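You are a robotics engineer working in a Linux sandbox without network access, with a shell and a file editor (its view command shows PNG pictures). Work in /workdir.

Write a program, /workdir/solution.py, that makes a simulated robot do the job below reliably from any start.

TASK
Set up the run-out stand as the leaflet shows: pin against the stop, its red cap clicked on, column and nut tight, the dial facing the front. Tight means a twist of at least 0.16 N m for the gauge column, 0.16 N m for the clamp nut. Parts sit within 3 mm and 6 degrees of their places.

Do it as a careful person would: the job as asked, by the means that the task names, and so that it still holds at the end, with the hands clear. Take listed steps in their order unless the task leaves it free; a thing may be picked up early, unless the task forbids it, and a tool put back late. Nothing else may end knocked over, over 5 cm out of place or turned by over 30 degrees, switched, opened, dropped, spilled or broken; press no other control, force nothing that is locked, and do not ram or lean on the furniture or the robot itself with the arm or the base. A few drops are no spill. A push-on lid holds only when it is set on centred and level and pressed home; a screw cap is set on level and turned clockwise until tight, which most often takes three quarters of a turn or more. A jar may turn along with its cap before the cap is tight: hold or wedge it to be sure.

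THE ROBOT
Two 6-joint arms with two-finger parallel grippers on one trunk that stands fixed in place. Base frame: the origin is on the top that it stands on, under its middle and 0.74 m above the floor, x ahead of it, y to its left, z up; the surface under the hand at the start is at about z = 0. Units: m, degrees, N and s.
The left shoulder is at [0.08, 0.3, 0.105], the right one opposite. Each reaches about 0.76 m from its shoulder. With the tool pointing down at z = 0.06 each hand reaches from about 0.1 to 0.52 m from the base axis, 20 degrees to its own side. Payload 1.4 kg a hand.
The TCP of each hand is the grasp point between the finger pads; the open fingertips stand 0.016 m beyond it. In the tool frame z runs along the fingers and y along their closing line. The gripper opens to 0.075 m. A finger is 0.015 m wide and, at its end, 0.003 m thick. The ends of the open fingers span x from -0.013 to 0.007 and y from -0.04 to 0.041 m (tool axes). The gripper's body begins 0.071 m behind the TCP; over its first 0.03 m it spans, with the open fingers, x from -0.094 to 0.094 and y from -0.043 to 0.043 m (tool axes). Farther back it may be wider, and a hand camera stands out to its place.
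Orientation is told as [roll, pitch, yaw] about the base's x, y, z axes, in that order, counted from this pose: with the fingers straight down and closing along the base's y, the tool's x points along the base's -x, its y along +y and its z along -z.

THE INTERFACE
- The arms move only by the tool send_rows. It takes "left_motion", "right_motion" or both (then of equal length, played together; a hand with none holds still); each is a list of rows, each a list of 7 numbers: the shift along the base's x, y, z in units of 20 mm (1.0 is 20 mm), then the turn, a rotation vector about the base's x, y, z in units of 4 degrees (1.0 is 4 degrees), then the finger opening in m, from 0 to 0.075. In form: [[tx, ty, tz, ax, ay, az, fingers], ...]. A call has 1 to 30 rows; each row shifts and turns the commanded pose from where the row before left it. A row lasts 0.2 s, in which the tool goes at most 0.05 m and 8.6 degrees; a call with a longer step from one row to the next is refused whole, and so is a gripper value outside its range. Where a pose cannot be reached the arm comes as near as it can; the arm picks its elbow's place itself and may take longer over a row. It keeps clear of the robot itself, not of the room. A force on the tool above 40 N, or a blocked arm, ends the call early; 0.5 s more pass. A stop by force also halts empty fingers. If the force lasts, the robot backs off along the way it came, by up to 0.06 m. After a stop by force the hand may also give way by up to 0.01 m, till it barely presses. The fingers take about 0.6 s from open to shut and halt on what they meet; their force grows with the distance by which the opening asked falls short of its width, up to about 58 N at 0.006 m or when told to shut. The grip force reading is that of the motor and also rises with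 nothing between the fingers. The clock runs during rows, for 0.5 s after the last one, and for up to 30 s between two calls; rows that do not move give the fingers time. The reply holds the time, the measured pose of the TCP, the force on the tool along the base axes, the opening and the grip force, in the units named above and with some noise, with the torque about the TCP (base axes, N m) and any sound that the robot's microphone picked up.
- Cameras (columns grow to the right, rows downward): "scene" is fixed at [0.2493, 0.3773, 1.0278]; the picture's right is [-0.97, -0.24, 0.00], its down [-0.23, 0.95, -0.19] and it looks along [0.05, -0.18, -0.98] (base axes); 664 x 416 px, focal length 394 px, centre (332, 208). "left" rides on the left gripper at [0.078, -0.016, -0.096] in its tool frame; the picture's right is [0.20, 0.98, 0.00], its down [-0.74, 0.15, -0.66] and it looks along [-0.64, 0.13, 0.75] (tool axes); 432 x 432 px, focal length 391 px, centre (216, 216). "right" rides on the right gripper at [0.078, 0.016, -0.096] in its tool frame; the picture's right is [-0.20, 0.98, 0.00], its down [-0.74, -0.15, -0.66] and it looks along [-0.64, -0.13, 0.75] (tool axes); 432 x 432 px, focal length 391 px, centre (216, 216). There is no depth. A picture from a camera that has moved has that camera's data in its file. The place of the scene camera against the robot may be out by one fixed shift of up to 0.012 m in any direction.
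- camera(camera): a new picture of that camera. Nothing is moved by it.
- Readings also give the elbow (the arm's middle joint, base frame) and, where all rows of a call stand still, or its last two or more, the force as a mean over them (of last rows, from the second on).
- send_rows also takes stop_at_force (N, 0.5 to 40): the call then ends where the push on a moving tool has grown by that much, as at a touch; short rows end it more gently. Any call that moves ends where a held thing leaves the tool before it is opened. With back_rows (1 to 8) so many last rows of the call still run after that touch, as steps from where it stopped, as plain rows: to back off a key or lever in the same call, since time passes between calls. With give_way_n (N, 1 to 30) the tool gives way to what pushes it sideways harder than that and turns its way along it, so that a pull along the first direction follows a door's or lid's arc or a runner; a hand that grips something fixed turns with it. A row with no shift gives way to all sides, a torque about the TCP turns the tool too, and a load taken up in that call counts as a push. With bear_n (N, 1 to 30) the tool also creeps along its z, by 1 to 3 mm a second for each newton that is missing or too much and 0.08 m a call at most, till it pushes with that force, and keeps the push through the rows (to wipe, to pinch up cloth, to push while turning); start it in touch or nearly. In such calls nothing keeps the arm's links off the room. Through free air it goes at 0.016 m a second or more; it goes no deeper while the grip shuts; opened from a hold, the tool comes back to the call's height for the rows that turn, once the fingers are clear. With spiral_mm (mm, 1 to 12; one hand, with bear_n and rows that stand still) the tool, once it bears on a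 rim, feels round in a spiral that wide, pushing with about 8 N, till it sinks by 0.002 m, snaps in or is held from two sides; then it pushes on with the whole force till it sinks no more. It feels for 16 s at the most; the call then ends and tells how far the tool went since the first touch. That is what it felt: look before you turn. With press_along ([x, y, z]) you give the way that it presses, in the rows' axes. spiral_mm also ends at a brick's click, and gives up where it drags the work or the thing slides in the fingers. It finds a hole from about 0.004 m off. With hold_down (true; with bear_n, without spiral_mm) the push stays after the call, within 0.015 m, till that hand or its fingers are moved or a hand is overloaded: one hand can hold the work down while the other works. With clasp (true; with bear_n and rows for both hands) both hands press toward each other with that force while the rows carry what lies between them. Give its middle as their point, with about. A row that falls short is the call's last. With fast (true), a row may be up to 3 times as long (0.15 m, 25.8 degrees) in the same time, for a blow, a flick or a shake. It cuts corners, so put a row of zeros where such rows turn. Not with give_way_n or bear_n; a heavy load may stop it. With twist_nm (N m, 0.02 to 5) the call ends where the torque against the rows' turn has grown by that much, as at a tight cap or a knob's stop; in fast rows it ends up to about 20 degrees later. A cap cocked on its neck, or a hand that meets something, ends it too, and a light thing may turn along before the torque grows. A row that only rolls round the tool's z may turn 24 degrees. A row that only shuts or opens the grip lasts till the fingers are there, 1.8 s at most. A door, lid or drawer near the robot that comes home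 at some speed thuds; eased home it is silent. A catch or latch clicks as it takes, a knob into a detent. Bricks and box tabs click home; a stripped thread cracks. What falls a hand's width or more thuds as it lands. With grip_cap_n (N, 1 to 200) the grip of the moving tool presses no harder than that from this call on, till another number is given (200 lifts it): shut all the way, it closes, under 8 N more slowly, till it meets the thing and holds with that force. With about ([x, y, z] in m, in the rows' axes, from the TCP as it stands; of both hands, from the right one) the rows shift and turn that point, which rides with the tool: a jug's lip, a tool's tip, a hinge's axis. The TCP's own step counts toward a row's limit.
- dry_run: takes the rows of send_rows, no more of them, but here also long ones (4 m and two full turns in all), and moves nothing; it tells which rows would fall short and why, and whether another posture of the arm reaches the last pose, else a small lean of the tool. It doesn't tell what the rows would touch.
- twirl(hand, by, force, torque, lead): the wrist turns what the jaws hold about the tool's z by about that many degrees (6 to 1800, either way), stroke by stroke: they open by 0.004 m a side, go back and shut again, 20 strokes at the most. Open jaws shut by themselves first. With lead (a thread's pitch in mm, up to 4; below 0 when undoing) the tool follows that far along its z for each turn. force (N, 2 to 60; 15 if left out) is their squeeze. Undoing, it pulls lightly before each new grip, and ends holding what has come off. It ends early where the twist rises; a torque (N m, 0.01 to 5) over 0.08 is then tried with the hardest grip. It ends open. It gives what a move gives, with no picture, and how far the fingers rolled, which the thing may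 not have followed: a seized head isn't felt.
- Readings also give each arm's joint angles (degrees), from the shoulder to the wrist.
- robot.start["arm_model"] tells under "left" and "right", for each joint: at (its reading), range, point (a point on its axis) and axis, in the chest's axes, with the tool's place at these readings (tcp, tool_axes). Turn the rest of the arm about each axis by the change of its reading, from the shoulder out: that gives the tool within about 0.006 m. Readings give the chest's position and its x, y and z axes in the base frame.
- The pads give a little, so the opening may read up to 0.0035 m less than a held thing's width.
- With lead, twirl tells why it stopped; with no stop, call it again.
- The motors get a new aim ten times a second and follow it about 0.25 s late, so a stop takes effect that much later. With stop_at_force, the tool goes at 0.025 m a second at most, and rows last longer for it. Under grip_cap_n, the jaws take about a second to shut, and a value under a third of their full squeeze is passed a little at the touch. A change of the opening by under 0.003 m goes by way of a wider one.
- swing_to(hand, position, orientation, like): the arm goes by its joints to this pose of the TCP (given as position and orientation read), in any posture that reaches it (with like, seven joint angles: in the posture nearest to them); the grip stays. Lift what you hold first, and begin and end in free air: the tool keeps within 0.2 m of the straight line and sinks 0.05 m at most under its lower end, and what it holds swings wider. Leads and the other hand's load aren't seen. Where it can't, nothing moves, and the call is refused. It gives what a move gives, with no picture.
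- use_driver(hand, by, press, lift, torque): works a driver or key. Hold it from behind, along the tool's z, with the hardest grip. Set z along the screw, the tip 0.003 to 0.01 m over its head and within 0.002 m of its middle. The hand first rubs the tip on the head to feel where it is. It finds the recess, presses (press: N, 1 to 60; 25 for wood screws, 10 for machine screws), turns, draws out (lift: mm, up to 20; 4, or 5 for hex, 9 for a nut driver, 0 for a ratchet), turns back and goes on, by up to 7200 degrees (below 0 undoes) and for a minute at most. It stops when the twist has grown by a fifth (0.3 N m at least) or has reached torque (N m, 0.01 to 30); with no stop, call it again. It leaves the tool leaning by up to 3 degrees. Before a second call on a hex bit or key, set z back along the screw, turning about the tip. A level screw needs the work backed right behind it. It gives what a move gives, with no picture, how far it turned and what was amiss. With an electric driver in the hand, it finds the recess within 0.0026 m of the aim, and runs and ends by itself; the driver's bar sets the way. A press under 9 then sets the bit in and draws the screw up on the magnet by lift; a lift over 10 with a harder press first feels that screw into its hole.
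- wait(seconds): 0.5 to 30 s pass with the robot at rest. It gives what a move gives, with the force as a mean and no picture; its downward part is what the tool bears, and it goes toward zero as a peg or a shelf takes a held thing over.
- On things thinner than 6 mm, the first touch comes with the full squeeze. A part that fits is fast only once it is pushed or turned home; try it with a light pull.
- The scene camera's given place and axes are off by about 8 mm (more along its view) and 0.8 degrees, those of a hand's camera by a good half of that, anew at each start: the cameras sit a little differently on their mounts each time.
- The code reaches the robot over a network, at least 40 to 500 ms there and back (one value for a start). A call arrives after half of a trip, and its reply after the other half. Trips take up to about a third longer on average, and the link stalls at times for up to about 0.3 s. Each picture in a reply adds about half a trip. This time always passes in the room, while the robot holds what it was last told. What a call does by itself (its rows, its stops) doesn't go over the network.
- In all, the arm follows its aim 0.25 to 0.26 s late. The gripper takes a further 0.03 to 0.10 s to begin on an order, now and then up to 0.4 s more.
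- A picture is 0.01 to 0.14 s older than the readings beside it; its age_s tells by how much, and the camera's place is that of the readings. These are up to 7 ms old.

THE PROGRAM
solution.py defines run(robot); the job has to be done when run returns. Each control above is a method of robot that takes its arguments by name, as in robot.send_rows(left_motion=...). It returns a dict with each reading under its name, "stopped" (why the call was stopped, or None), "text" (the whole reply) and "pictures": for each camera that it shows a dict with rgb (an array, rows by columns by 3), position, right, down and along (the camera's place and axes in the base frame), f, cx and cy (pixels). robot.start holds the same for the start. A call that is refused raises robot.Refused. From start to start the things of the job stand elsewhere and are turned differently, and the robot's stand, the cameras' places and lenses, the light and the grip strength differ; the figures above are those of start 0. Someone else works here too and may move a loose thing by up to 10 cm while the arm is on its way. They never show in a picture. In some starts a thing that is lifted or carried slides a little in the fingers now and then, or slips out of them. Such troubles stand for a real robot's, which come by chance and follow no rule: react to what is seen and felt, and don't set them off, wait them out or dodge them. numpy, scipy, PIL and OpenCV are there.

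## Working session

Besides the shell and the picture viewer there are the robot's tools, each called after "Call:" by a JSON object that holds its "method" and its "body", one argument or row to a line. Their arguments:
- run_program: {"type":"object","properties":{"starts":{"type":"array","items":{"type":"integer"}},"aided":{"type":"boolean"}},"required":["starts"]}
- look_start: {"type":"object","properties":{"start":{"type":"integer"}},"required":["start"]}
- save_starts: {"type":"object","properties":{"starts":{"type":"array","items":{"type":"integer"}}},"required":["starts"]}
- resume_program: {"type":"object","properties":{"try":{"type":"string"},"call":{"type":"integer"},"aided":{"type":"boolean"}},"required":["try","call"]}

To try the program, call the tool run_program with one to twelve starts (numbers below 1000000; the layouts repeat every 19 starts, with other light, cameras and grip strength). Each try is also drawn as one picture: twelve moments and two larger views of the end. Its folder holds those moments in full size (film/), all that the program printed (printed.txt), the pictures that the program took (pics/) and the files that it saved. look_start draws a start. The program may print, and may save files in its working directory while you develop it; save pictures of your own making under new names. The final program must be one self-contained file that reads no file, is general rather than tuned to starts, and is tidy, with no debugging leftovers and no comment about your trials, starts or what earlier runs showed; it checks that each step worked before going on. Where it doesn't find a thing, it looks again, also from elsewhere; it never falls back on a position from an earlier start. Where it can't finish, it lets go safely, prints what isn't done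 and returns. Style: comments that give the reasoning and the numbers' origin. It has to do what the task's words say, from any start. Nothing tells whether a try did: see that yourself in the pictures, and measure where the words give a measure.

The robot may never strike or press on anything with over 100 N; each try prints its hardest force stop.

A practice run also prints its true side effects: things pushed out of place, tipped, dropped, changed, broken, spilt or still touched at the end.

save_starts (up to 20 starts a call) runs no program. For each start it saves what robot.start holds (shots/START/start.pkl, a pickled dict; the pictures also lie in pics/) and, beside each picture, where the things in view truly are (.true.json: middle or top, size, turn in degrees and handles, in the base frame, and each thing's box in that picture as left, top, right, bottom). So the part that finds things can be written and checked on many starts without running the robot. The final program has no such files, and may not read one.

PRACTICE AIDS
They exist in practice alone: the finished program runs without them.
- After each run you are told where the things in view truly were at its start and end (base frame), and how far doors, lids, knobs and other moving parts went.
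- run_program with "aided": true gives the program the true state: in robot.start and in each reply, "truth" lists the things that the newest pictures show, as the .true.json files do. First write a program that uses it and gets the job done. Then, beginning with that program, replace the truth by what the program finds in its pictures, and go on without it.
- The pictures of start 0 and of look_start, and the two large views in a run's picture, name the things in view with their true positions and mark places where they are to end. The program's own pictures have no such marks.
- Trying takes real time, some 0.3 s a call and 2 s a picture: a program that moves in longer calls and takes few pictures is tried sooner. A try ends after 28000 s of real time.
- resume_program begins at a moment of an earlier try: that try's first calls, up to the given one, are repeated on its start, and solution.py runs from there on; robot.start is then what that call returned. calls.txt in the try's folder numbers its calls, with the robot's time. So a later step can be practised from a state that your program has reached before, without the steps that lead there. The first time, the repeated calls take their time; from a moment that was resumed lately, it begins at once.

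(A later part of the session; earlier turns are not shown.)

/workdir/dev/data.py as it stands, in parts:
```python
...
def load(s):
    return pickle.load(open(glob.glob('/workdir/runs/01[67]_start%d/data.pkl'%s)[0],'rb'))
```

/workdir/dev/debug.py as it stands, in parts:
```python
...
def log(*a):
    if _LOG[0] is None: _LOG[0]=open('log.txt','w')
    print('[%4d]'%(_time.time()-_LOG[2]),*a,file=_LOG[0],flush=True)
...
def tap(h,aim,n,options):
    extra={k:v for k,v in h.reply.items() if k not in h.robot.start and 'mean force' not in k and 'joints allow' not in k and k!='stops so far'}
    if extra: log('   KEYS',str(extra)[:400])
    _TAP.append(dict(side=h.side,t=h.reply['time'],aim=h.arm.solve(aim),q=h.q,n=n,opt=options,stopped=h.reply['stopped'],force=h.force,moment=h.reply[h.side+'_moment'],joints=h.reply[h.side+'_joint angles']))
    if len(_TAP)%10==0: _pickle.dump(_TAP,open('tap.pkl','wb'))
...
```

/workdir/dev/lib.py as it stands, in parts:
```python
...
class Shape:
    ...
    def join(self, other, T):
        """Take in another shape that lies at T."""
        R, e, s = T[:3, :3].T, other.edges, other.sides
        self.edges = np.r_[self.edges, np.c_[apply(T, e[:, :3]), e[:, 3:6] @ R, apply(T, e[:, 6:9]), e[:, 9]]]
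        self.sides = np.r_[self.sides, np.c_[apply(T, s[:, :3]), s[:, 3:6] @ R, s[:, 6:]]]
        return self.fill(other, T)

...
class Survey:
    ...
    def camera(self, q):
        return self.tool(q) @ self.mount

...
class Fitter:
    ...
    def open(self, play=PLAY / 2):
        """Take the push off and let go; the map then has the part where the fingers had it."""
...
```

```bash
cd /workdir; grep -h END runs/025_start*/log.txt | cut -c8-220; for s in 2 17; do echo == $s; grep -E 'STEP 9|stroke|located (gauge arm|dial)' runs/025_start$s/log.txt | tail -32 | cut -c1-190; done
```

```text
END [] t=1557 vee 0.5, vee 0.7, stop 0.8, pin 0.5, cap 0.9, column 1.2, sleeve 0.8, rod 0.6, arm 1.2/-1/2, nut 0.5, dial 1.6/0/1
END [] t=1392 vee 0.8, vee 1.0, stop 1.0, pin 0.3, cap 0.4, column 1.5, sleeve 0.8, rod 0.4, arm 0.8/0/2, nut 1.1, dial 0.3/1/0
END [] t=1375 vee 1.0, vee 1.5, stop 0.9, pin 1.4, cap 1.0, column 1.4, sleeve 1.3, rod 1.0, arm 1.5/0/2, nut 0.9, dial 1.5/0/2
END [] t=1525 vee 0.5, vee 0.5, stop 1.4, pin 0.8, cap 1.1, column 1.6, sleeve 1.3, rod 0.7, arm 1.1/0/2, nut 1.2, dial 0.5/0/1
END [] t=1442 vee 1.3, vee 1.1, stop 0.7, pin 1.4, cap 1.8, column 1.3, sleeve 0.8, rod 0.8, arm 2.0/-1/3, nut 1.4, dial 2.0/-1/1
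END [] t=1273 vee 0.6, vee 0.9, stop 0.4, pin 0.7, cap 0.6, column 1.3, sleeve 0.9, rod 0.5, arm 0.8/0/2, nut 0.7, dial 0.4/0/1
END [] t=2109 vee 1.9, vee 1.1, stop 1.1, pin 2.4, cap 1.8, column 1.8, sleeve 0.8, rod 0.9, arm 1.9/0/4, nut 3.5, dial 1.8/0/2
END [] t=1338 vee 0.6, vee 1.1, stop 0.5, pin 0.9, cap 1.1, column 1.3, sleeve 0.9, rod 1.0, arm 1.5/1/2, nut 0.7, dial 1.4/-1/0
END [] t=1281 vee 1.3, vee 0.6, stop 1.2, pin 0.7, cap 0.5, column 1.3, sleeve 0.9, rod 1.0, arm 0.9/-1/2, nut 0.7, dial 1.5/2/0
END ['gauge arm', 'clamp nut', 'dial gauge'] t=1282 vee 0.9, vee 0.6, stop 1.6, pin 0.4, cap 0.7, column 1.4, sleeve 1.1, rod 0.5
END ['test pin', 'red cap', 'gauge column', 'height sleeve', 'guide rod', 'gauge arm', 'clamp nut', 'dial gauge'] t=1668 vee 0.6, vee 0.6, stop 0.8
END [] t=1372 vee 0.7, vee 1.1, stop 1.2, pin 0.6, cap 0.4, column 1.1, sleeve 0.7, rod 0.1, arm 0.9/-1/2, nut 0.3, dial 1.3/0/0
== 2
[1542]   strokes 168 36 level 1.8
[1555]    stroke  turned 167 [ 0.  -1.1  1.2] [   0.7    0.5 -166.9] [ 0.2 -0.2  6.7] [-0.04  0.24  0.02]
[1581]    stroke  turned 203 [ 2.6 -0.6  0.3] [   0.7    0.7 -166.7] [ 2.1 -0.4  0.6] [-0.02  0.27 -0.01]
[1607]    stroke  turned 202 [ 2.3 -0.8 -0.3] [   0.7    0.8 -166.5] [2.2 0.4 1.5] [-0.16  0.12  0.07]
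[1632]    stroke  turned 202 [ 1.8 -0.6 -0.4] [   0.6    0.6 -166.4] [ 0.3 -0.3  3.6] [-0.13  0.01  0.02]
[1663]    stroke  turned 202 [ 1.6 -0.3 -1.1] [   0.4    0.3 -166.3] [-0.7  0.2  2.4] [-0.16 -0.22  0.07]
[1697]    stroke  turned 203 [ 1.7 -0.4 -1.3] [   0.4    0.1 -166.6] [0.5 0.5 1.5] [-0.16 -0.15  0.05]
[1731]    stroke  turned 203 [ 2.3 -0.5 -1.3] [   0.5    0.3 -166.7] [-0.1 -0.4  1.7] [-0.13 -0.07  0.05]
[1751]    stroke stopped in row 10 (left hand): the torque grew by the amount turned 57 [-0.  -0.4 -0.1] [ -0.    0.3 -21. ] [3.1 0.  2.4] [ 0.15 -0.02 -0.22]
[1765]    stroke stopped in row 4 (left hand): the torque grew by the amount  turned 12 [-1.3 -1.1  2. ] [ 0.1  0.4 23.8] [2.7 1.2 2.6] [ 0.07  0.1  -0.18]
[3225]   located gauge arm 2 [-0.02  0.56 -2.17  4.09  0.22  0.05] TRUE [-0.  -1.1 -1.6]/0/4 [-137.0, -159.0]
[3237] STEP 9 clamp nut  t=1719
[3293]   strokes 192 12 level 4.9
[3308]    stroke  turned 191 [ 0.1 -0.1  3.8] [  0.1   0.4 169.4] [0.1 0.6 8.5] [-0.31 -0.04  0.04]
[3337]    stroke  turned 203 [ 0.9 -0.2  4.4] [  0.2   0.3 169.4] [-1.6  1.9  2.7] [-0.24 -0.01  0.05]
[3370]    stroke  turned 202 [ 0.5 -0.   3.4] [ -0.1   0.4 169.6] [-0.7  1.9  0. ] [-0.2   0.08  0.06]
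[3398]    stroke  turned 203 [1.  0.3 3.4] [ -0.1   0.2 169.5] [ 1.6 -0.7  4.9] [-0.15  0.03  0.04]
[3428]    stroke  turned 202 [0.1 0.1 2.2] [  0.    0.1 169.6] [1.4 0.5 1. ] [-0.35 -0.14  0.03]
[3444]    stroke stopped in row 5 (left hand): the torque grew by the amount  turned 20 [ 0.4 -0.6 -0.3] [-0.2 -0.2 -7.9] [-1.6  2.8  0.3] [-0.4  -0.45 -0.06]
[3464]   located gauge arm 2 [-2.55  0.33  0.23 -0.59 -0.82 -3.86] TRUE [-2.2 -0.9 -1.6]/-4/3 [-137.0, 1.0]
[3565]   located dial gauge 2 [-0.75  1.17 -1.32  5.16 -0.03  1.28] TRUE [-1.2 -3.4 -0.8]/2/7 [-137.0, 1.0]
[3584]   located gauge arm 2 [-0.34  0.12 -0.35  1.05  0.27 -0.72] TRUE [-0.  -1.1 -1.6]/0/4 [-137.0, 1.0]
[3621]   located dial gauge 2 [-1.04  1.18 -1.34  4.96  0.86 -0.63] TRUE [-0.2 -3.1 -0.8]/0/6 [-137.0, 1.0]
[3647]   located gauge arm 2 [-0.22  0.04  0.06 -0.39  0.51 -0.31] TRUE [-0.  -1.1 -1.6]/0/4 [-137.0, 1.0]
[3693]   located dial gauge 2 [-0.25 -0.14 -0.25  1.31  0.21 -0.37] TRUE [ 0.3 -1.8  0.2]/0/2 [-137.0, 1.0]
== 17
[1460]   strokes 168 36 level 3.5
[1473]    stroke  turned 166 [-1.7 -0.8  3. ] [   0.4   -0.5 -166. ] [ 0.2 -1.1  2.6] [0.26 0.58 0.02]
[1498]    stroke  turned 202 [-1.7 -0.5  2.8] [   0.2   -0.6 -165.9] [ 0.2 -1.3  5.2] [0.24 0.46 0.01]
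[1522]    stroke  turned 202 [-1.8 -0.1  0.8] [  -0.1   -0.7 -166.1] [-0.8 -1.   0.6] [0.22 0.32 0.02]
[1549]    stroke  turned 203 [-2.7 -0.6  1.2] [   0.1   -0.7 -166.6] [-0.5 -1.3  3.3] [0.24 0.44 0.04]
[1577]    stroke  turned 202 [-1.3 -0.2  0. ] [  -0.1   -0.4 -166. ] [ 0.1 -0.1  2.6] [0.22 0.29 0.02]
[1610]    stroke  turned 203 [-1.3 -0.1 -1. ] [  -0.1   -0.2 -166.9] [ 0.8 -0.8  2.7] [0.19 0.34 0.06]
[1641]    stroke  turned 202 [-1.3 -0.1 -0.7] [  -0.3   -0.4 -166.2] [-1.5 -0.8  0.4] [0.24 0.13 0.07]
[1664]    stroke stopped in row 11 (left hand): the torque grew by the amount turned 65 [ 1.  -1.1  0. ] [ -0.1  -0.5 -29. ] [-1.9  0.1  0.5] [ 0.17 -0.01 -0.15]
[1678]    stroke stopped in row 3 (left hand): the torque grew by the amount  turned 4 [ 0.2 -0.  -2.5] [-0.   0.1 32.1] [-1.6  1.8 -0.2] [ 0.1   0.1  -0.28]
[2032]   located gauge arm 2 [-0.11  0.26 -2.11  4.29 -0.13 -0.27] TRUE [-1.  -0.8 -1.5]/-1/4 [-49.0, -172.0]
[2032] STEP 9 clamp nut  t=1027
[2110]   strokes 138 18 level 6.3
[2125]    stroke  turned 137 [ 0.  -0.5  5.7] [  -0.1   -0.  -136.5] [-1.1  0.1  4.2] [0.04 0.01 0.05]
[2155]    stroke  turned 155 [0.5 0.3 5.2] [  -0.4    0.4 -136.5] [-1.5  0.3 -0.2] [0.08 0.08 0.04]
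[2187]    stroke  turned 155 [0.6 0.1 5. ] [  -0.1    0.4 -136.8] [-1.2  0.2  0.5] [0.1  0.01 0.07]
[2219]    stroke  turned 154 [0.8 0.1 4.2] [  -0.1    0.4 -136.4] [-1.4  0.8  0.9] [0.07 0.02 0.03]
[2253]    stroke  turned 154 [ 0.6 -0.1  4.6] [  -0.2    0.1 -136.4] [-0.8 -0.6  2.5] [0.34 0.09 0.06]
[2286]    stroke  turned 155 [0.6 0.  3.5] [  -0.3    0.1 -137. ] [-2.  -1.5 -0.5] [0.33 0.22 0.  ]
[2317]    stroke  turned 154 [ 0.2 -0.3  2.8] [  -0.2    0.2 -136.2] [-0.2 -0.6 -0.1] [0.28 0.5  0.05]
[2348]    stroke  turned 154 [0.9 0.2 2.8] [  -0.1    0.1 -136.5] [-2.4 -1.1  0.1] [0.18 0.03 0.07]
[2379]    stroke  turned 155 [1.  0.4 2.1] [  -0.1    0.2 -136.6] [-0.2 -1.3  1.9] [0.26 0.17 0.07]
[2411]    stroke  turned 155 [ 0.6 -0.2  0.9] [  -0.5    0.1 -136.8] [-3.1  0.8  1.3] [ 0.05 -0.16  0.03]
[2450]    stroke  turned 155 [ 0.8  0.2 -0.2] [  -0.2    0.4 -137.1] [-2.6 -0.3  1. ] [ 0.17 -0.08  0.09]
[2470]    stroke stopped in row 5 (left hand): the torque grew by the amount  turned 21 [ 0.5 -0.3 -0.3] [-0.9 -0.7 -3.1] [-1.5 -0.2  0.2] [ 0.15 -0.07 -0.03]
[2490]   located gauge arm 2 [-5.22  0.46  1.09 -1.02 -1.21 -8.62] TRUE [-5.9  0.3 -0.5]/-9/3 [-49.0, 12.0]
[2616]   located dial gauge 2 [-1.85 -0.6  -0.64  0.12  0.55 -0.11] TRUE [-1.7 -0.9  0.3]/-1/1 [-49.0, 12.0]
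[2642]   located gauge arm 2 [-0.89  0.18 -0.18 -0.07  1.29 -0.68] TRUE [-1.  -0.8 -0.5]/-1/3 [-49.0, 12.0]
[2673]   located dial gauge 2 [-1.23 -0.39 -0.5   0.56  0.52 -0.09] TRUE [-1.7 -0.9  0.3]/-1/1 [-49.0, 12.0]
```

```bash
cd /workdir; cat > dev/screwsum.py <<'E'
import re,sys,glob
for f in sorted(sum([glob.glob(p+'/log.txt') for p in sys.argv[1:]],[])):
    out=[];tot=0;k=''
    def flush():
        global out,tot
        if out or tot: print(f.split('/')[1],k,lev,'total %.2f'%(tot/360),' '.join(out))
        out=[];tot=0
    for l in open(f):
        if 'STEP' in l: flush();k=l.split()[-3 if l.split()[-1].startswith('t=') and len(l.split())<8 else 0];k='nut' if 'clamp nut' in l else 'col'
        if 'strokes' in l: lev=l.split()[-1];n=0
        m=re.search(r'stroke (.*)turned (\S+) \[([^\]]*)\] \[[^\]]*\] \[([^\]]*)\] \[([^\]]*)\]',l)
        if m:
            tot+=float(m[2]);r=re.search(r'row (\d+)',m[1])
            if m[1].strip(): out.append('[%.2f r%s t%s Mz %s]'%(tot/360,r and r[1],m[2],m[5].split()[2]))
    flush()
E
python dev/screwsum.py 'runs/025_*' 'runs/024_*' 'runs/022_*' | sort -k2,2 -s | cut -c1-150
```

```text
022_start10 col 3.3 total 4.05 [4.01 r10 t58 Mz -0.2] [4.05 r3 t15 Mz -0.18]
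022_start11 col 1.8 total 4.04 [4.00 r9 t54 Mz -0.13] [4.04 r4 t17 Mz -0.15]
022_start2 col 1.8 total 4.59 [3.99 r10 t56 Mz -0.19] [4.59 r4 t11 Mz -0.21]
022_start6 col 4.3 total 4.23 [4.02 r12 t71 Mz -0.15] [4.22 r12 t72 Mz -0.24] [4.23 r3 t6 Mz -0.21]
022_start7 col 3.9 total 4.16 [3.98 r10 t60 Mz -0.11] [4.11 r8 t44 Mz -0.2] [4.16 r4 t20 Mz -0.18]
022_start8 col 4.9 total 4.02 [4.01 r5 t25 Mz -0.18] [4.02 r3 t5 Mz -0.22]
024_start1 col 3.8 total 4.01 [3.98 r10 t58 Mz -0.12] [4.01 r3 t12 Mz -0.18]
024_start13 col 3.9 total 4.05 [4.02 r12 t75 Mz -0.17] [4.05 r3 t10 Mz -0.21]
024_start14 col 4.5 total 4.01 [3.99 r8 t48 Mz -0.17] [4.01 r3 t7 Mz -0.23]
024_start15 col 7.3 total 4.19 [4.14 r16 t103 Mz -0.2] [4.19 r4 t18 Mz -0.18]
024_start16 col 3.2 total 4.03 [4.00 r10 t58 Mz -0.19] [4.03 r3 t12 Mz -0.17]
024_start4 col 3.3 total 4.00 [3.97 r9 t51 Mz -0.14] [4.00 r3 t11 Mz -0.18]
024_start5 col 3.4 total 4.66 [4.02 r11 t69 Mz -0.18] [4.46 r25 t159 Mz -0.24] [4.59 r8 t47 Mz -0.19] [4.66 r5 t23 Mz -0.18]
025_start0 col 5.8 total 3.97 [3.97 r4 t15 Mz -0.19]
025_start10 col 5.1 total 4.09 [4.06 r13 t78 Mz -0.28] [4.09 r3 t12 Mz -0.26]
025_start11 col 3.1 total 4.08 [4.02 r11 t68 Mz -0.2] [4.08 r5 t22 Mz -0.18]
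025_start12 col 1.9 total 4.07 [4.04 r13 t79 Mz -0.16] [4.07 r4 t13 Mz -0.22]
025_start17 col 3.5 total 4.03 [4.01 r11 t65 Mz -0.15] [4.03 r3 t4 Mz -0.28]
025_start18 col 2.2 total 4.07 [4.02 r10 t62 Mz -0.18] [4.07 r4 t16 Mz -0.22]
025_start2 col 1.8 total 4.03 [4.00 r10 t57 Mz -0.22] [4.03 r4 t12 Mz -0.18]
025_start3 col 3.5 total 4.02 [3.98 r9 t54 Mz -0.16] [4.02 r4 t14 Mz -0.15]
025_start6 col 3.5 total 4.03 [4.01 r12 t72 Mz -0.22] [4.03 r3 t6 Mz -0.19]
025_start7 col 5.6 total 4.51 [4.01 r10 t61 Mz -0.09] [4.33 r18 t112 Mz -0.19] [4.45 r8 t44 Mz -0.19] [4.51 r4 t21 Mz -0.17]
025_start9 col 5.2 total 4.65 [4.04 r11 t68 Mz -0.14] [4.65 r4 t21 Mz -0.16]
022_start10 nut 5.2 total 5.28 [5.28 r20 t125 Mz -0.05] [5.28 r3 t3 Mz -0.29]
022_start2 nut 6.0 total 5.24 [5.24 r24 t157 Mz -0.33] [5.24 r3 t3 Mz -0.34]
022_start6 nut 5.8 total 5.27 [2.83 r9 t42 Mz -0.02] [4.61 r8 t38 Mz -0.09] [5.26 r6 t32 Mz -0.03] [5.27 r3 t3 Mz -0.32]
022_start7 nut 5.8 total 5.28 [5.27 r16 t97 Mz 0.04] [5.28 r3 t2 Mz -0.27]
022_start8 nut 4.2 total 5.26 [5.26 r19 t117 Mz -0.01] [5.26 r3 t1 Mz -0.15]
024_start1 nut 4.2 total 5.26 [4.04 r20 t129 Mz -0.01] [5.25 r5 t29 Mz -0.28] [5.26 r3 t6 Mz -0.35]
024_start13 nut 4.3 total 5.27 [3.19 r8 t38 Mz -0.06] [3.30 r8 t38 Mz -0.03] [5.26 r22 t136 Mz 0.13] [5.27 r3 t4 Mz -0.33]
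024_start14 nut 4.3 total 5.25 [5.23 r17 t106 Mz -0.3] [5.25 r3 t6 Mz -0.35]
024_start15 nut 5.9 total 5.25 [5.23 r23 t145 Mz -0.29] [5.25 r3 t9 Mz -0.2]
024_start16 nut 4.5 total 5.27 [5.27 r18 t109 Mz -0.05] [5.27 r3 t2 Mz -0.3]
024_start4 nut 4.0 total 5.27 [5.25 r13 t76 Mz -0.15] [5.27 r3 t6 Mz -0.31]
024_start5 nut 4.4 total 5.24 [3.42 r9 t49 Mz -0.03] [5.22 r7 t42 Mz -0.29] [5.24 r3 t7 Mz -0.31]
025_start0 nut 4.6 total 5.26 [5.25 r19 t119 Mz 0.08] [5.26 r3 t1 Mz -0.14]
025_start10 nut 5.6 total 5.28 [5.27 r6 t29 Mz 0.09] [5.28 r3 t2 Mz -0.28]
025_start11 nut 4.6 total 5.27 [5.26 r10 t59 Mz 0.] [5.27 r3 t2 Mz -0.33]
025_start12 nut 2.5 total 5.26 [5.25 r12 t71 Mz -0.15] [5.26 r3 t5 Mz -0.33]
025_start17 nut 6.3 total 4.73 [4.73 r5 t21 Mz -0.03]
025_start18 nut 4.7 total 5.26 [5.24 r16 t102 Mz -0.31] [5.26 r3 t5 Mz -0.32]
025_start2 nut 4.9 total 2.84 [2.84 r5 t20 Mz -0.06]
025_start3 nut 4.8 total 5.24 [4.51 r7 t28 Mz -0.1] [5.23 r10 t56 Mz 0.09] [5.24 r3 t3 Mz -0.3]
025_start6 nut 5.4 total 5.26 [3.95 r8 t37 Mz -0.1] [4.60 r7 t31 Mz -0.07] [5.25 r6 t32 Mz 0.08] [5.26 r3 t3 Mz -0.31]
025_start9 nut 6.5 total 5.30 [4.50 r8 t39 Mz -0.07] [5.29 r13 t80 Mz -0.14] [5.30 r3 t4 Mz -0.29]
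```

```bash
cd /workdir; for r in 025_start9 025_start7 022_start2 025_start0; do echo == $r; sed -n '/STEP 5/,/STEP 6/p' runs/$r/log.txt | grep -E 'pick|gripped|stroke' | tail -9 | sed 's/stopped in row/r/; s/(left hand): the torque grew by the amount//' | cut -c1-150; done; sed -n 60,72p src/b_parts.py; grep -n -A8 'def gauge_column\|def clamp_nut' src/b_parts.py
```

```text
== 025_start9
[1492]    stroke  turned 202 [ 1.9 -1.   3.7] [   0.7    0.5 -172.2] [1.7 0.9 1.7] [-0.04  0.1   0.05]
[1517]    stroke  turned 202 [ 2.7 -0.6  3.6] [   0.5    0.8 -172.1] [1.5 0.4 0.6] [-0.03 -0.12  0.07]
[1541]    stroke  turned 202 [ 3.1 -0.4  1.8] [   0.3    0.8 -172. ] [ 1.2  1.3 -0.6] [-0.05 -0.13  0.07]
[1569]    stroke  turned 202 [ 3.3 -0.4  1.8] [   0.5    0.8 -172. ] [0.9 0.9 1.2] [-0.05 -0.06  0.02]
[1602]    stroke  turned 202 [ 2.6 -0.6  0.1] [   0.4    0.8 -172.1] [0.9 0.4 3.4] [-0.05 -0.06  0.02]
[1634]    stroke  turned 202 [ 2.7 -0.3 -0.7] [   0.6    0.8 -172.2] [1.7 0.1 1.3] [0.   0.03 0.03]
[1655]    stroke r 11  turned 68 [ 1.6  0.9 -0.4] [  0.3  -0.1 -37.5] [ 0.1  0.9 -0.1] [-0.2   0.02 -0.14]
[1694]    stroke  turned 201 [-0.1 -1.  -2.4] [   0.6   -0.1 -171. ] [ 1.1 -1.3  4.1] [0.06 0.25 0.35]
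[1714]    stroke r 4   turned 21 [ 1.5 -0.3 -0.7] [-0.2 -0.1  8.9] [1.8 1.3 1.8] [-0.07  0.01 -0.16]
== 025_start7
[1624]    stroke  turned 203 [-1.7  0.   2.9] [  -0.1   -0.5 -166.6] [ 0.5 -1.4  3.1] [-0.02  0.18  0.06]
[1657]    stroke  turned 203 [-1.5  0.1  2.7] [  -0.1   -0.5 -166.6] [ 1.  -1.1  2.9] [-0.04  0.16  0.07]
[1690]    stroke  turned 203 [-2.3 -0.6  2.1] [   0.1   -0.5 -166.6] [ 0.3 -0.9  2.6] [0.04 0.15 0.06]
[1727]    stroke  turned 203 [-1.3 -0.2  1.1] [   0.1   -0.2 -167.3] [ 1.2 -0.4  4.5] [0.09 0.21 0.06]
[1764]    stroke  turned 203 [-1.5 -0.2  0.6] [  -0.1   -0.2 -167.1] [ 0.7 -0.9  5.4] [-0.03  0.19  0.01]
[1789]    stroke r 10  turned 61 [ 1.5 -2.6 -0. ] [ -0.5  -0.2 -25.1] [0.4 1.1 2.1] [-0.04  0.   -0.09]
[1818]    stroke r 18  turned 112 [-0.8 -2.6  0. ] [ -0.3  -0.4 -76. ] [ 0.5  0.4 -0.6] [-0.07  0.23 -0.19]
[1838]    stroke r 8   turned 44 [ 1.  -1.6 -0. ] [-0.2 -0.4 -7.5] [0.4 1.4 2.6] [-0.16 -0.03 -0.19]
[1857]    stroke r 4   turned 21 [ 1.  -1.2  1.1] [-0.5 -0.  15.1] [-0.9  1.4  0.9] [-0.03 -0.01 -0.17]
== 022_start2
[1049]    stroke  turned 202 [ 3. -1.  0.] [   0.5    0.6 -166.2] [0.6 0.7 1.9] [-0.04 -0.12  0.05]
[1067]    stroke  turned 203 [ 3.2 -0.5 -0.4] [   0.7    0.6 -166.6] [ 1.1 -1.3  3.4] [-0.03  0.21  0.08]
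[1085]    stroke  turned 202 [ 3.6 -0.9 -1.9] [   0.7    0.8 -166.5] [0.7 0.2 2.1] [-0.04 -0.01  0.02]
[1105]    stroke  turned 202 [ 3.3 -0.6 -1.7] [   1.     0.2 -166.4] [ 1.2 -1.   1.6] [0.1  0.02 0.04]
[1127]    stroke  turned 203 [ 2.8 -0.7 -1.5] [   1.     0.3 -166.6] [ 1.9 -2.1  4.7] [0.21 0.41 0.03]
[1149]    stroke  turned 203 [ 2.5 -0.7 -1.7] [   1.2    0.1 -166.7] [ 1.7 -1.9  3.3] [0.1  0.21 0.03]
[1163]    stroke r 10  turned 56 [ 1.1  0.1 -0.4] [ -0.   -0.2 -20.3] [1.9 0.3 1.7] [ 0.1  -0.05 -0.19]
[1184]    stroke  turned 203 [ 0.2 -0.6 -2.4] [   0.4    0.2 -166.5] [ 0.5 -1.   3.4] [0.07 0.1  0.15]
[1193]    stroke r 4   turned 11 [-0.3 -0.3 -0.6] [ 0.2  0.1 24.8] [2.3 0.5 2.9] [ 0.01  0.   -0.21]
== 025_start0
[1795]   strokes 204 0 level 5.8
[1810]    stroke  turned 202 [-0.9 -0.9  4.3] [  0.5  -0.3 157.7] [1.9 0.5 3.8] [-0.17  0.08  0.04]
[1837]    stroke  turned 202 [-0.5 -1.2  5.6] [  0.6  -0.1 157.8] [2.1 0.5 4.8] [-0.15  0.11  0.02]
[1863]    stroke  turned 202 [-0.4 -1.2  3.4] [  0.6  -0.  157.7] [ 1.4 -0.3  2.3] [-0.14  0.15  0.05]
[1887]    stroke  turned 202 [-1.2 -1.   2.8] [  0.6  -0.2 157.6] [0.5 0.7 1. ] [-0.09 -0.02  0.04]
[1918]    stroke  turned 203 [-0.6 -1.1  1.6] [  0.7  -0.1 156.9] [0.1 0.  0.1] [-0.11  0.07  0.05]
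[1950]    stroke  turned 202 [-1.2 -0.9  1. ] [  0.6  -0.1 157.7] [ 3.1 -0.7  0.8] [-0.03  0.39  0.04]
[1984]    stroke  turned 202 [-0.8 -0.9  1.4] [  0.7  -0.  158.2] [1.9 0.  5.5] [-0.13  0.21  0.17]
[2001]    stroke r 4   turned 15 [ 0.3 -0.3  0.3] [ -0.    0.1 -15.4] [2.1 1.4 2.3] [-0.13 -0.09 -0.19]
def red_cap():
    return Shape().lathe([(18, 0, 1), (18, 13.1, 0.5), (15.3, 16.6, 0.5)]).ring((0, 0, 0), 5.2, weight=0.7)


def gauge_column():
    return Shape().lathe([(13.9, 0, 1), (13.7, 15, 1), (8, 15, 0.5), (8, 81.6, 1), (3.8, 81.6, 0), (3.8, 88.6, 0.5)])


def height_sleeve():
    return Shape().lathe([(12, 0, 1), (12, 50.7, 1)]).ring((0, 0, 50.2), 8.4, sunk=0.6)


def guide_rod():
64:def gauge_column():
65-    return Shape().lathe([(13.9, 0, 1), (13.7, 15, 1), (8, 15, 0.5), (8, 81.6, 1), (3.8, 81.6, 0), (3.8, 88.6, 0.5)])
66-
67-
68-def height_sleeve():
69-    return Shape().lathe([(12, 0, 1), (12, 50.7, 1)]).ring((0, 0, 50.2), 8.4, sunk=0.6)
70-
71-
72-def guide_rod():
--
87:def clamp_nut():
88-    return Shape().lathe([(8.5, 0, 1), (8.5, 9.5, 0), (15.8, 9.5, 1), (15.8, 20.3, 1)]).ring((0, 0, 20.3), 4.5, weight=0.5)
89-
90-
91-def dial_gauge():
92-    body = [(25, -9.6, 1), (28, -8.7, 0), (28, -3.6, 1), (27.5, -3.6, 0), (27.5, 9.5, 1)]
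93-    stem = [(1.8, 0, 0.3), (1.8, 17.5, 0), (4, 17.5, 1), (4, 40.4, 0), (6.8, 40.4, 1), (6.8, 46, 0)]
94-    shape = Shape(2).lathe(body, (0, 0, DIAL_HUB), Y).ring((0, -9.9, DIAL_HUB), 1.9, Y, weight=0.5)
95-    return shape.lathe(stem).lathe([(3.9, 100, 0), (3.9, 108.5, 1)])
```

```bash
cd /workdir; python - <<'E'
import pickle
for r in ('025_start0','025_start6'):
    T=pickle.load(open('runs/%s/tap.pkl'%r,'rb'));C=[l.split() for l in open('runs/%s/calls.txt'%r) if l[0].isdigit()]
    for i,t in enumerate(T):
        if 'twist_nm' in t['opt']:
            n=min(C,key=lambda c:abs(float(c[1])-t['t']))
            print(r,n[0],t['t'],t['n'],(t['stopped'] or '')[:20],t['moment'],t['joints'])
E
grep -h 'pick \(gauge col\|clamp\)' runs/025_start[06]/log.txt; head -3 runs/025_start0/calls.txt
```

```text
025_start0 520 815.4 30  [-0.17, 0.08, 0.04] [29.5, 14.0, 0.0, 97.1, 71.0, 87.4, -96.3]
025_start0 528 834.6 30  [-0.15, 0.11, 0.02] [29.6, 13.8, 0.0, 97.0, 71.2, 87.6, -96.2]
025_start0 534 852.1 30  [-0.14, 0.15, 0.05] [29.6, 13.9, 0.0, 97.4, 70.6, 87.7, -96.2]
025_start0 540 869.3 30  [-0.09, -0.02, 0.04] [29.6, 13.9, 0.0, 97.5, 70.6, 87.5, -96.4]
025_start0 547 887.9 30  [-0.11, 0.07, 0.05] [29.6, 13.7, 0.0, 98.1, 70.1, 87.6, -97.1]
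025_start0 555 907.3 30  [-0.03, 0.39, 0.04] [29.7, 13.9, 0.0, 97.9, 70.1, 87.6, -96.2]
025_start0 563 926.7 30  [-0.13, 0.21, 0.17] [29.7, 13.8, 0.0, 98.0, 70.0, 87.6, -95.7]
025_start0 571 940.7 30 stopped in row 4 (le [-0.13, -0.09, -0.19] [16.6, 18.8, 0.0, 91.8, 71.6, 89.7, 77.7]
025_start0 774 1184.8 23  [-0.08, 0.23, 0.09] [25.1, 14.3, 0.0, 86.3, 84.8, 80.0, -112.8]
025_start0 782 1204.1 30  [-0.23, 0.11, 0.01] [25.2, 14.6, 0.0, 86.2, 85.0, 80.0, -112.8]
025_start0 788 1222.0 30  [-0.2, 0.11, 0.06] [25.3, 14.4, 0.0, 86.7, 84.4, 80.3, -112.7]
025_start0 794 1240.1 30  [-0.28, 0.1, 0.03] [25.3, 14.2, 0.0, 87.0, 84.1, 80.3, -112.7]
025_start0 802 1259.1 30  [-0.17, 0.09, 0.05] [25.0, 14.7, 0.0, 86.8, 84.4, 79.9, -113.1]
025_start0 809 1277.4 30  [-0.08, 0.06, 0.06] [24.9, 14.6, 0.0, 86.9, 84.4, 79.7, -113.3]
025_start0 817 1296.8 30  [-0.14, 0.32, 0.04] [25.0, 14.4, 0.0, 87.1, 84.2, 79.8, -113.3]
025_start0 825 1316.1 30  [-0.08, 0.34, 0.0] [25.1, 14.3, 0.0, 87.6, 83.8, 80.0, -113.1]
025_start0 832 1335.2 30  [-0.18, 0.18, 0.05] [25.0, 14.2, 0.0, 87.5, 83.9, 79.9, -113.7]
025_start0 839 1351.7 30 stopped in row 19 (l [-0.06, 0.05, 0.08] [24.7, 15.1, 0.0, 86.4, 71.1, 83.2, -29.2]
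025_start0 848 1363.9 30 stopped in row 3 (le [0.0, -0.09, -0.14] [20.9, 16.6, 0.0, 84.4, 80.0, 98.3, 83.9]
025_start6 349 545.2 24  [-0.12, 0.05, -0.01] [33.7, 7.5, 0.0, 105.1, 67.1, 89.0, -109.4]
025_start6 355 563.2 30  [-0.13, -0.04, 0.03] [33.7, 7.6, 0.0, 105.3, 66.7, 89.2, -109.5]
025_start6 363 583.2 30  [-0.09, -0.14, 0.03] [33.5, 7.5, 0.0, 105.5, 66.5, 89.1, -109.6]
025_start6 369 601.3 30  [-0.09, -0.19, 0.04] [33.6, 7.7, 0.0, 105.3, 66.7, 89.2, -109.9]
025_start6 375 619.5 30  [-0.08, 0.04, 0.05] [33.6, 7.6, 0.0, 105.6, 66.3, 89.0, -109.4]
025_start6 383 639.4 30  [-0.14, -0.02, 0.04] [33.5, 7.7, 0.0, 105.5, 66.4, 89.0, -109.4]
025_start6 390 658.4 30  [-0.06, -0.11, 0.04] [33.4, 7.6, 0.0, 105.7, 66.2, 88.8, -109.5]
025_start6 397 674.4 30 stopped in row 12 (l [-0.12, 0.05, -0.22] [24.9, 21.6, 0.0, 87.8, 71.0, 88.9, 12.6]
025_start6 406 686.2 30 stopped in row 3 (le [-0.06, -0.1, -0.19] [18.8, 14.8, 0.0, 96.7, 68.9, 88.5, 72.4]
025_start6 622 956.3 25  [-0.53, -0.4, 0.04] [27.6, 12.8, 0.0, 88.2, 84.8, 78.0, -113.0]
025_start6 628 974.4 30  [-0.38, -0.31, 0.05] [27.7, 12.9, 0.0, 88.2, 84.8, 78.1, -113.1]
025_start6 636 994.3 30  [-0.51, -0.45, 0.09] [27.7, 13.0, 0.0, 88.4, 84.6, 78.3, -112.9]
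025_start6 642 1012.9 30  [-0.45, -0.22, 0.04] [27.6, 12.8, 0.0, 88.7, 84.3, 78.2, -113.2]
025_start6 648 1031.0 30  [-0.41, -0.18, 0.02] [27.7, 12.7, 0.0, 89.1, 83.9, 78.3, -112.9]
025_start6 654 1049.0 30  [-0.51, -0.34, 0.03] [27.7, 12.6, 0.0, 89.3, 83.6, 78.4, -113.0]
025_start6 660 1067.0 30  [-0.2, 0.01, 0.04] [27.9, 12.5, 0.0, 89.7, 83.3, 78.7, -112.8]
025_start6 666 1080.5 30 stopped in row 8 (le [-0.43, -0.06, -0.1] [25.7, 9.1, 0.0, 93.9, 67.9, 98.1, 50.1]
025_start6 675 1097.6 30  [-0.48, -0.54, 0.06] [27.7, 13.0, 0.0, 89.1, 84.0, 78.2, -112.9]
025_start6 683 1113.0 30 stopped in row 7 (le [-0.08, -0.01, -0.07] [25.3, 9.3, 0.0, 93.7, 69.1, 98.5, 56.2]
025_start6 691 1128.2 30  [-0.13, 0.07, 0.04] [27.5, 12.9, 0.0, 89.6, 83.5, 78.1, -112.8]
025_start6 699 1143.6 30 stopped in row 6 (le [0.05, 0.01, 0.08] [25.4, 9.4, 0.0, 93.5, 69.2, 98.2, 55.0]
025_start6 708 1154.0 30 stopped in row 3 (le [-0.12, -0.16, -0.31] [25.4, 10.3, 0.0, 92.5, 74.8, 101.0, 84.9]
[1743]  pick gauge column [ 0.  0. 62.] [180.   0. 180.] [-59.  25.  64.  93.   1.  -4.]
[2336]  pick clamp nut [-0.9  0.  19.9] [180.  10. 180.] [-61.   1. 103.  68.   1.  -6.]
[1315]  pick gauge column [ 0.  0. 62.] [180.   0. 180.] [-53.  30.  57.  93.   1.  51.]
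[1888]  pick clamp nut [-0.9  0.  19.9] [180.  10. 180.] [-53. -33. 127.  78.  -5. -39.]
1 3.0 s send_rows
2 6.1 s send_rows
3 6.3 s camera
```

```bash
cd /workdir; cat > solution.py <<'E'
import numpy as np
from scipy.spatial.transform import Rotation as Ro
def run(robot):
    def state(r,tag):
        t=robot.camera(camera='left').get('truth') or []
        t=t['things'] if isinstance(t,dict) else t
        c=[(x['name'][-6:],x['yaw'],x['centre'][2]) for x in t if x['name'] in('gauge column','clamp nut')]
        print(tag,'yaw',r['left_orientation'][2],'Mz',r['left_moment'][2],c[-1:],(r['stopped'] or '')[:18],r.get('heard') or '')
    def turn(d,n=1,**o): return robot.send_rows(left_motion=[[0,0,0,0,0,d/4,0]]*n,**o)
    state(robot.start,'start')
    state(turn(-6,7),'f42')
    for i in range(16): state(turn(-3),'f3')
    for i in range(12): state(turn(2),'b2')
    state(turn(-6.8,20,twist_nm=0.3),'twist')
    state(robot.wait(seconds=1),'wait')
    for i in range(8): state(turn(2),'b2')
E
```

```text
(no output)
```

Call:
{"method": "resume_program", "body": {
  "try": "025_start6",
  "call": 396,
  "aided": true
}}

```text
start 6: the program ran to its end; ended at 723 s after 79 calls; force stops 0; side effects: ro column is still touched; picture: runs/026_start6/film.png
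truly, at the start (base frame, m): stand base middle [0.318, 0.183, 0.016], turned -135.0 degrees; vee block middle [0.358, 0.395, 0.02], turned -108.0 degrees; vee block middle [0.441, 0.372, 0.02], turned -24.0 degrees; stepped test pin middle [0.486, 0.24, 0.083], turned -144.0 degrees; guide rod middle [0.53, 0.272, 0.065], turned -144.0 degrees; height sleeve middle [0.238, -0.017, 0.025], turned -151.0 degrees; gauge arm middle [0.059, 0.104, 0.008], turned 109.0 degrees; dial gauge middle [0.587, 0.313, 0.061], turned -132.0 degrees; turning cap middle [0.121, 0.0, 0.009], turned -148.0 degrees; gauge column middle [0.316, 0.017, 0.045], turned -161.0 degrees; clamp nut middle [0.137, 0.19, 0.01], turned -135.0 degrees; marker pen middle [0.262, -0.346, 0.009], turned -165.0 degrees; gauge holder middle [0.536, 0.276, 0.023], turned -144.0 degrees; leaflet middle [0.545, 0.007, 0.133], turned -126.0 degrees
truly, at the end (base frame, m): stand base middle [0.318, 0.183, 0.016], turned -135.0 degrees; vee block middle [0.325, 0.239, 0.043], turned -135.0 degrees; vee block middle [0.262, 0.175, 0.043], turned 45.0 degrees; end stop middle [0.354, 0.268, 0.042], turned -135.0 degrees; stepped test pin middle [0.296, 0.209, 0.059], turned 135.0 degrees; guide rod middle [0.53, 0.272, 0.065], turned -144.0 degrees; height sleeve middle [0.238, -0.017, 0.025], turned -151.0 degrees; gauge arm middle [0.059, 0.104, 0.008], turned 109.0 degrees; dial gauge middle [0.587, 0.313, 0.061], turned -132.0 degrees; turning cap middle [0.246, 0.159, 0.059], turned 135.0 degrees; gauge column middle [0.349, 0.152, 0.068], turned -36.0 degrees; clamp nut middle [0.137, 0.19, 0.01], turned -135.0 degrees; marker pen middle [0.262, -0.346, 0.009], turned -165.0 degrees; gauge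 holder middle [0.536, 0.277, 0.023], turned -144.0 degrees; leaflet middle [0.545, 0.007, 0.133], turned -126.0 degrees
start yaw 59.6 Mz -0.05 [('mp nut', -135.0, 0.01)]  
f42 yaw 19.8 Mz 0.1 [('mp nut', -135.0, 0.01)]  
f3 yaw 16.3 Mz 0.16 [('mp nut', -135.0, 0.01)]  
f3 yaw 13.7 Mz 0.2 [('mp nut', -135.0, 0.01)]  
f3 yaw 10.9 Mz 0.19 [('mp nut', -135.0, 0.01)]  
f3 yaw 7.7 Mz 0.17 [('mp nut', -135.0, 0.01)]  
f3 yaw 5.3 Mz 0.3 [('mp nut', -135.0, 0.01)]  
f3 yaw 2.3 Mz 0.29 [('mp nut', -135.0, 0.01)]  
f3 yaw -0.5 Mz 0.28 [('mp nut', -135.0, 0.01)]  
f3 yaw -3.5 Mz 0.32 [('mp nut', -135.0, 0.01)]  
f3 yaw -6.8 Mz 0.31 [('mp nut', -135.0, 0.01)]  
f3 yaw -9.5 Mz 0.35 [('mp nut', -135.0, 0.01)]  
f3 yaw -12.5 Mz 0.3 [('mp nut', -135.0, 0.01)]  
f3 yaw -16.0 Mz 0.25 [('mp nut', -135.0, 0.01)]  
f3 yaw -19.2 Mz 0.18 [('mp nut', -135.0, 0.01)]  
f3 yaw -22.4 Mz 0.14 [('mp nut', -135.0, 0.01)]  
f3 yaw -25.1 Mz 0.23 [('mp nut', -135.0, 0.01)]  
f3 yaw -27.9 Mz 0.24 [('mp nut', -135.0, 0.01)]  
b2 yaw -27.9 Mz 0.11 [('mp nut', -135.0, 0.01)]  
b2 yaw -27.4 Mz -0.15 [('mp nut', -135.0, 0.01)]  
b2 yaw -26.5 Mz -0.27 [('mp nut', -135.0, 0.01)]  
b2 yaw -24.5 Mz -0.3 [('mp nut', -135.0, 0.01)]  
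b2 yaw -23.1 Mz -0.34 [('mp nut', -135.0, 0.01)]  
b2 yaw -20.5 Mz -0.31 [('mp nut', -135.0, 0.01)]  
b2 yaw -18.6 Mz -0.34 [('mp nut', -135.0, 0.01)]  
b2 yaw -16.5 Mz -0.32 [('mp nut', -135.0, 0.01)]  
b2 yaw -15.0 Mz -0.32 [('mp nut', -135.0, 0.01)]  
b2 yaw -12.7 Mz -0.31 [('mp nut', -135.0, 0.01)]  
b2 yaw -10.6 Mz -0.23 [('mp nut', -135.0, 0.01)]  
b2 yaw -8.4 Mz -0.18 [('mp nut', -135.0, 0.01)]  
twist yaw -33.2 Mz -0.11 [('mp nut', -135.0, 0.01)] stopped in row 5 ( 
wait yaw -33.1 Mz -0.11 [('mp nut', -135.0, 0.01)]  
b2 yaw -31.6 Mz -0.13 [('mp nut', -135.0, 0.01)]  
b2 yaw -30.2 Mz -0.23 [('mp nut', -135.0, 0.01)]  
b2 yaw -28.3 Mz -0.2 [('mp nut', -135.0, 0.01)]  
b2 yaw -26.5 Mz -0.26 [('mp nut', -135.0, 0.01)]  
b2 yaw -25.0 Mz -0.29 [('mp nut', -135.0, 0.01)]  
b2 yaw -23.0 Mz -0.32 [('mp nut', -135.0, 0.01)]  
b2 yaw -21.0 Mz -0.34 [('mp nut', -135.0, 0.01)]  
b2 yaw -18.8 Mz -0.35 [('mp nut', -135.0, 0.01)]
```

```bash
cd /workdir; sed -i "s/c\[-1:\]/[x[1] for x in c if x[2]>0.03]/; s/range(16): state(turn(-3)/range(14): state(turn(-4)/; s/range(12): state(turn(2)/range(10): state(turn(3)/; s/range(8): state(turn(2)/range(5): state(turn(3)/; s/turn(-6,7)/turn(-6,5)/" solution.py
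```

```text
(no output)
```

Call:
{"method": "resume_program", "body": {
  "try": "025_start6",
  "call": 396,
  "aided": true
}}

```text
start 6: the program ran to its end; ended at 714 s after 65 calls; force stops 0; side effects: ro column is still touched; picture: runs/027_start6/film.png
truly, at the start (base frame, m): stand base middle [0.318, 0.183, 0.016], turned -135.0 degrees; vee block middle [0.358, 0.395, 0.02], turned -108.0 degrees; vee block middle [0.441, 0.372, 0.02], turned -24.0 degrees; stepped test pin middle [0.486, 0.24, 0.083], turned -144.0 degrees; guide rod middle [0.53, 0.272, 0.065], turned -144.0 degrees; height sleeve middle [0.238, -0.017, 0.025], turned -151.0 degrees; gauge arm middle [0.059, 0.104, 0.008], turned 109.0 degrees; dial gauge middle [0.587, 0.313, 0.061], turned -132.0 degrees; turning cap middle [0.121, 0.0, 0.009], turned -148.0 degrees; gauge column middle [0.316, 0.017, 0.045], turned -161.0 degrees; clamp nut middle [0.137, 0.19, 0.01], turned -135.0 degrees; marker pen middle [0.262, -0.346, 0.009], turned -165.0 degrees; gauge holder middle [0.536, 0.276, 0.023], turned -144.0 degrees; leaflet middle [0.545, 0.007, 0.133], turned -126.0 degrees
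truly, at the end (base frame, m): stand base middle [0.318, 0.183, 0.016], turned -135.0 degrees; vee block middle [0.325, 0.239, 0.043], turned -135.0 degrees; vee block middle [0.262, 0.175, 0.043], turned 45.0 degrees; end stop middle [0.354, 0.268, 0.042], turned -135.0 degrees; stepped test pin middle [0.296, 0.209, 0.059], turned 135.0 degrees; guide rod middle [0.53, 0.272, 0.065], turned -144.0 degrees; height sleeve middle [0.238, -0.017, 0.025], turned -151.0 degrees; gauge arm middle [0.059, 0.104, 0.008], turned 109.0 degrees; dial gauge middle [0.587, 0.313, 0.061], turned -132.0 degrees; turning cap middle [0.246, 0.159, 0.059], turned 135.0 degrees; gauge column middle [0.349, 0.152, 0.068], turned -37.0 degrees; clamp nut middle [0.137, 0.19, 0.01], turned -135.0 degrees; marker pen middle [0.262, -0.346, 0.009], turned -165.0 degrees; leaflet middle [0.545, 0.007, 0.133], turned -126.0 degrees; gauge holder middle [0.536, 0.277, 0.023], turned -144.0 degrees
start yaw 59.6 Mz -0.05 [22.0]  
f42 yaw 31.4 Mz 0.03 [-6.0]  
f3 yaw 27.0 Mz 0.06 [-11.0]  
f3 yaw 22.7 Mz 0.13 [-15.0]  
f3 yaw 19.5 Mz 0.11 [-18.0]  
f3 yaw 15.7 Mz 0.09 [-21.0]  
f3 yaw 12.0 Mz 0.16 [-25.0]  
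f3 yaw 8.2 Mz 0.24 [-28.0]  
f3 yaw 4.0 Mz 0.24 [-30.0]  
f3 yaw 0.2 Mz 0.3 [-33.0]  
f3 yaw -3.2 Mz 0.31 [-35.0]  
f3 yaw -7.4 Mz 0.32 [-39.0]  
f3 yaw -11.2 Mz 0.32 [-41.0]  
f3 yaw -15.6 Mz 0.26 [-41.0]  
f3 yaw -19.8 Mz 0.2 [-41.0]  
f3 yaw -24.2 Mz 0.2 [-41.0]  
b2 yaw -24.0 Mz -0.04 [-41.0]  
b2 yaw -22.8 Mz -0.32 [-40.0]  
b2 yaw -20.0 Mz -0.31 [-37.0]  
b2 yaw -17.3 Mz -0.27 [-35.0]  
b2 yaw -13.5 Mz -0.3 [-32.0]  
b2 yaw -10.9 Mz -0.24 [-29.0]  
b2 yaw -7.2 Mz -0.2 [-25.0]  
b2 yaw -4.3 Mz -0.19 [-22.0]  
b2 yaw -1.1 Mz -0.14 [-19.0]  
b2 yaw 2.2 Mz -0.05 [-16.0]  
twist yaw -33.3 Mz -0.16 [-40.0] stopped in row 7 ( 
wait yaw -33.2 Mz -0.19 [-40.0]  
b2 yaw -30.8 Mz -0.16 [-40.0]  
b2 yaw -28.4 Mz -0.22 [-40.0]  
b2 yaw -25.7 Mz -0.32 [-40.0]  
b2 yaw -22.9 Mz -0.35 [-40.0]  
b2 yaw -19.8 Mz -0.33 [-37.0]
```

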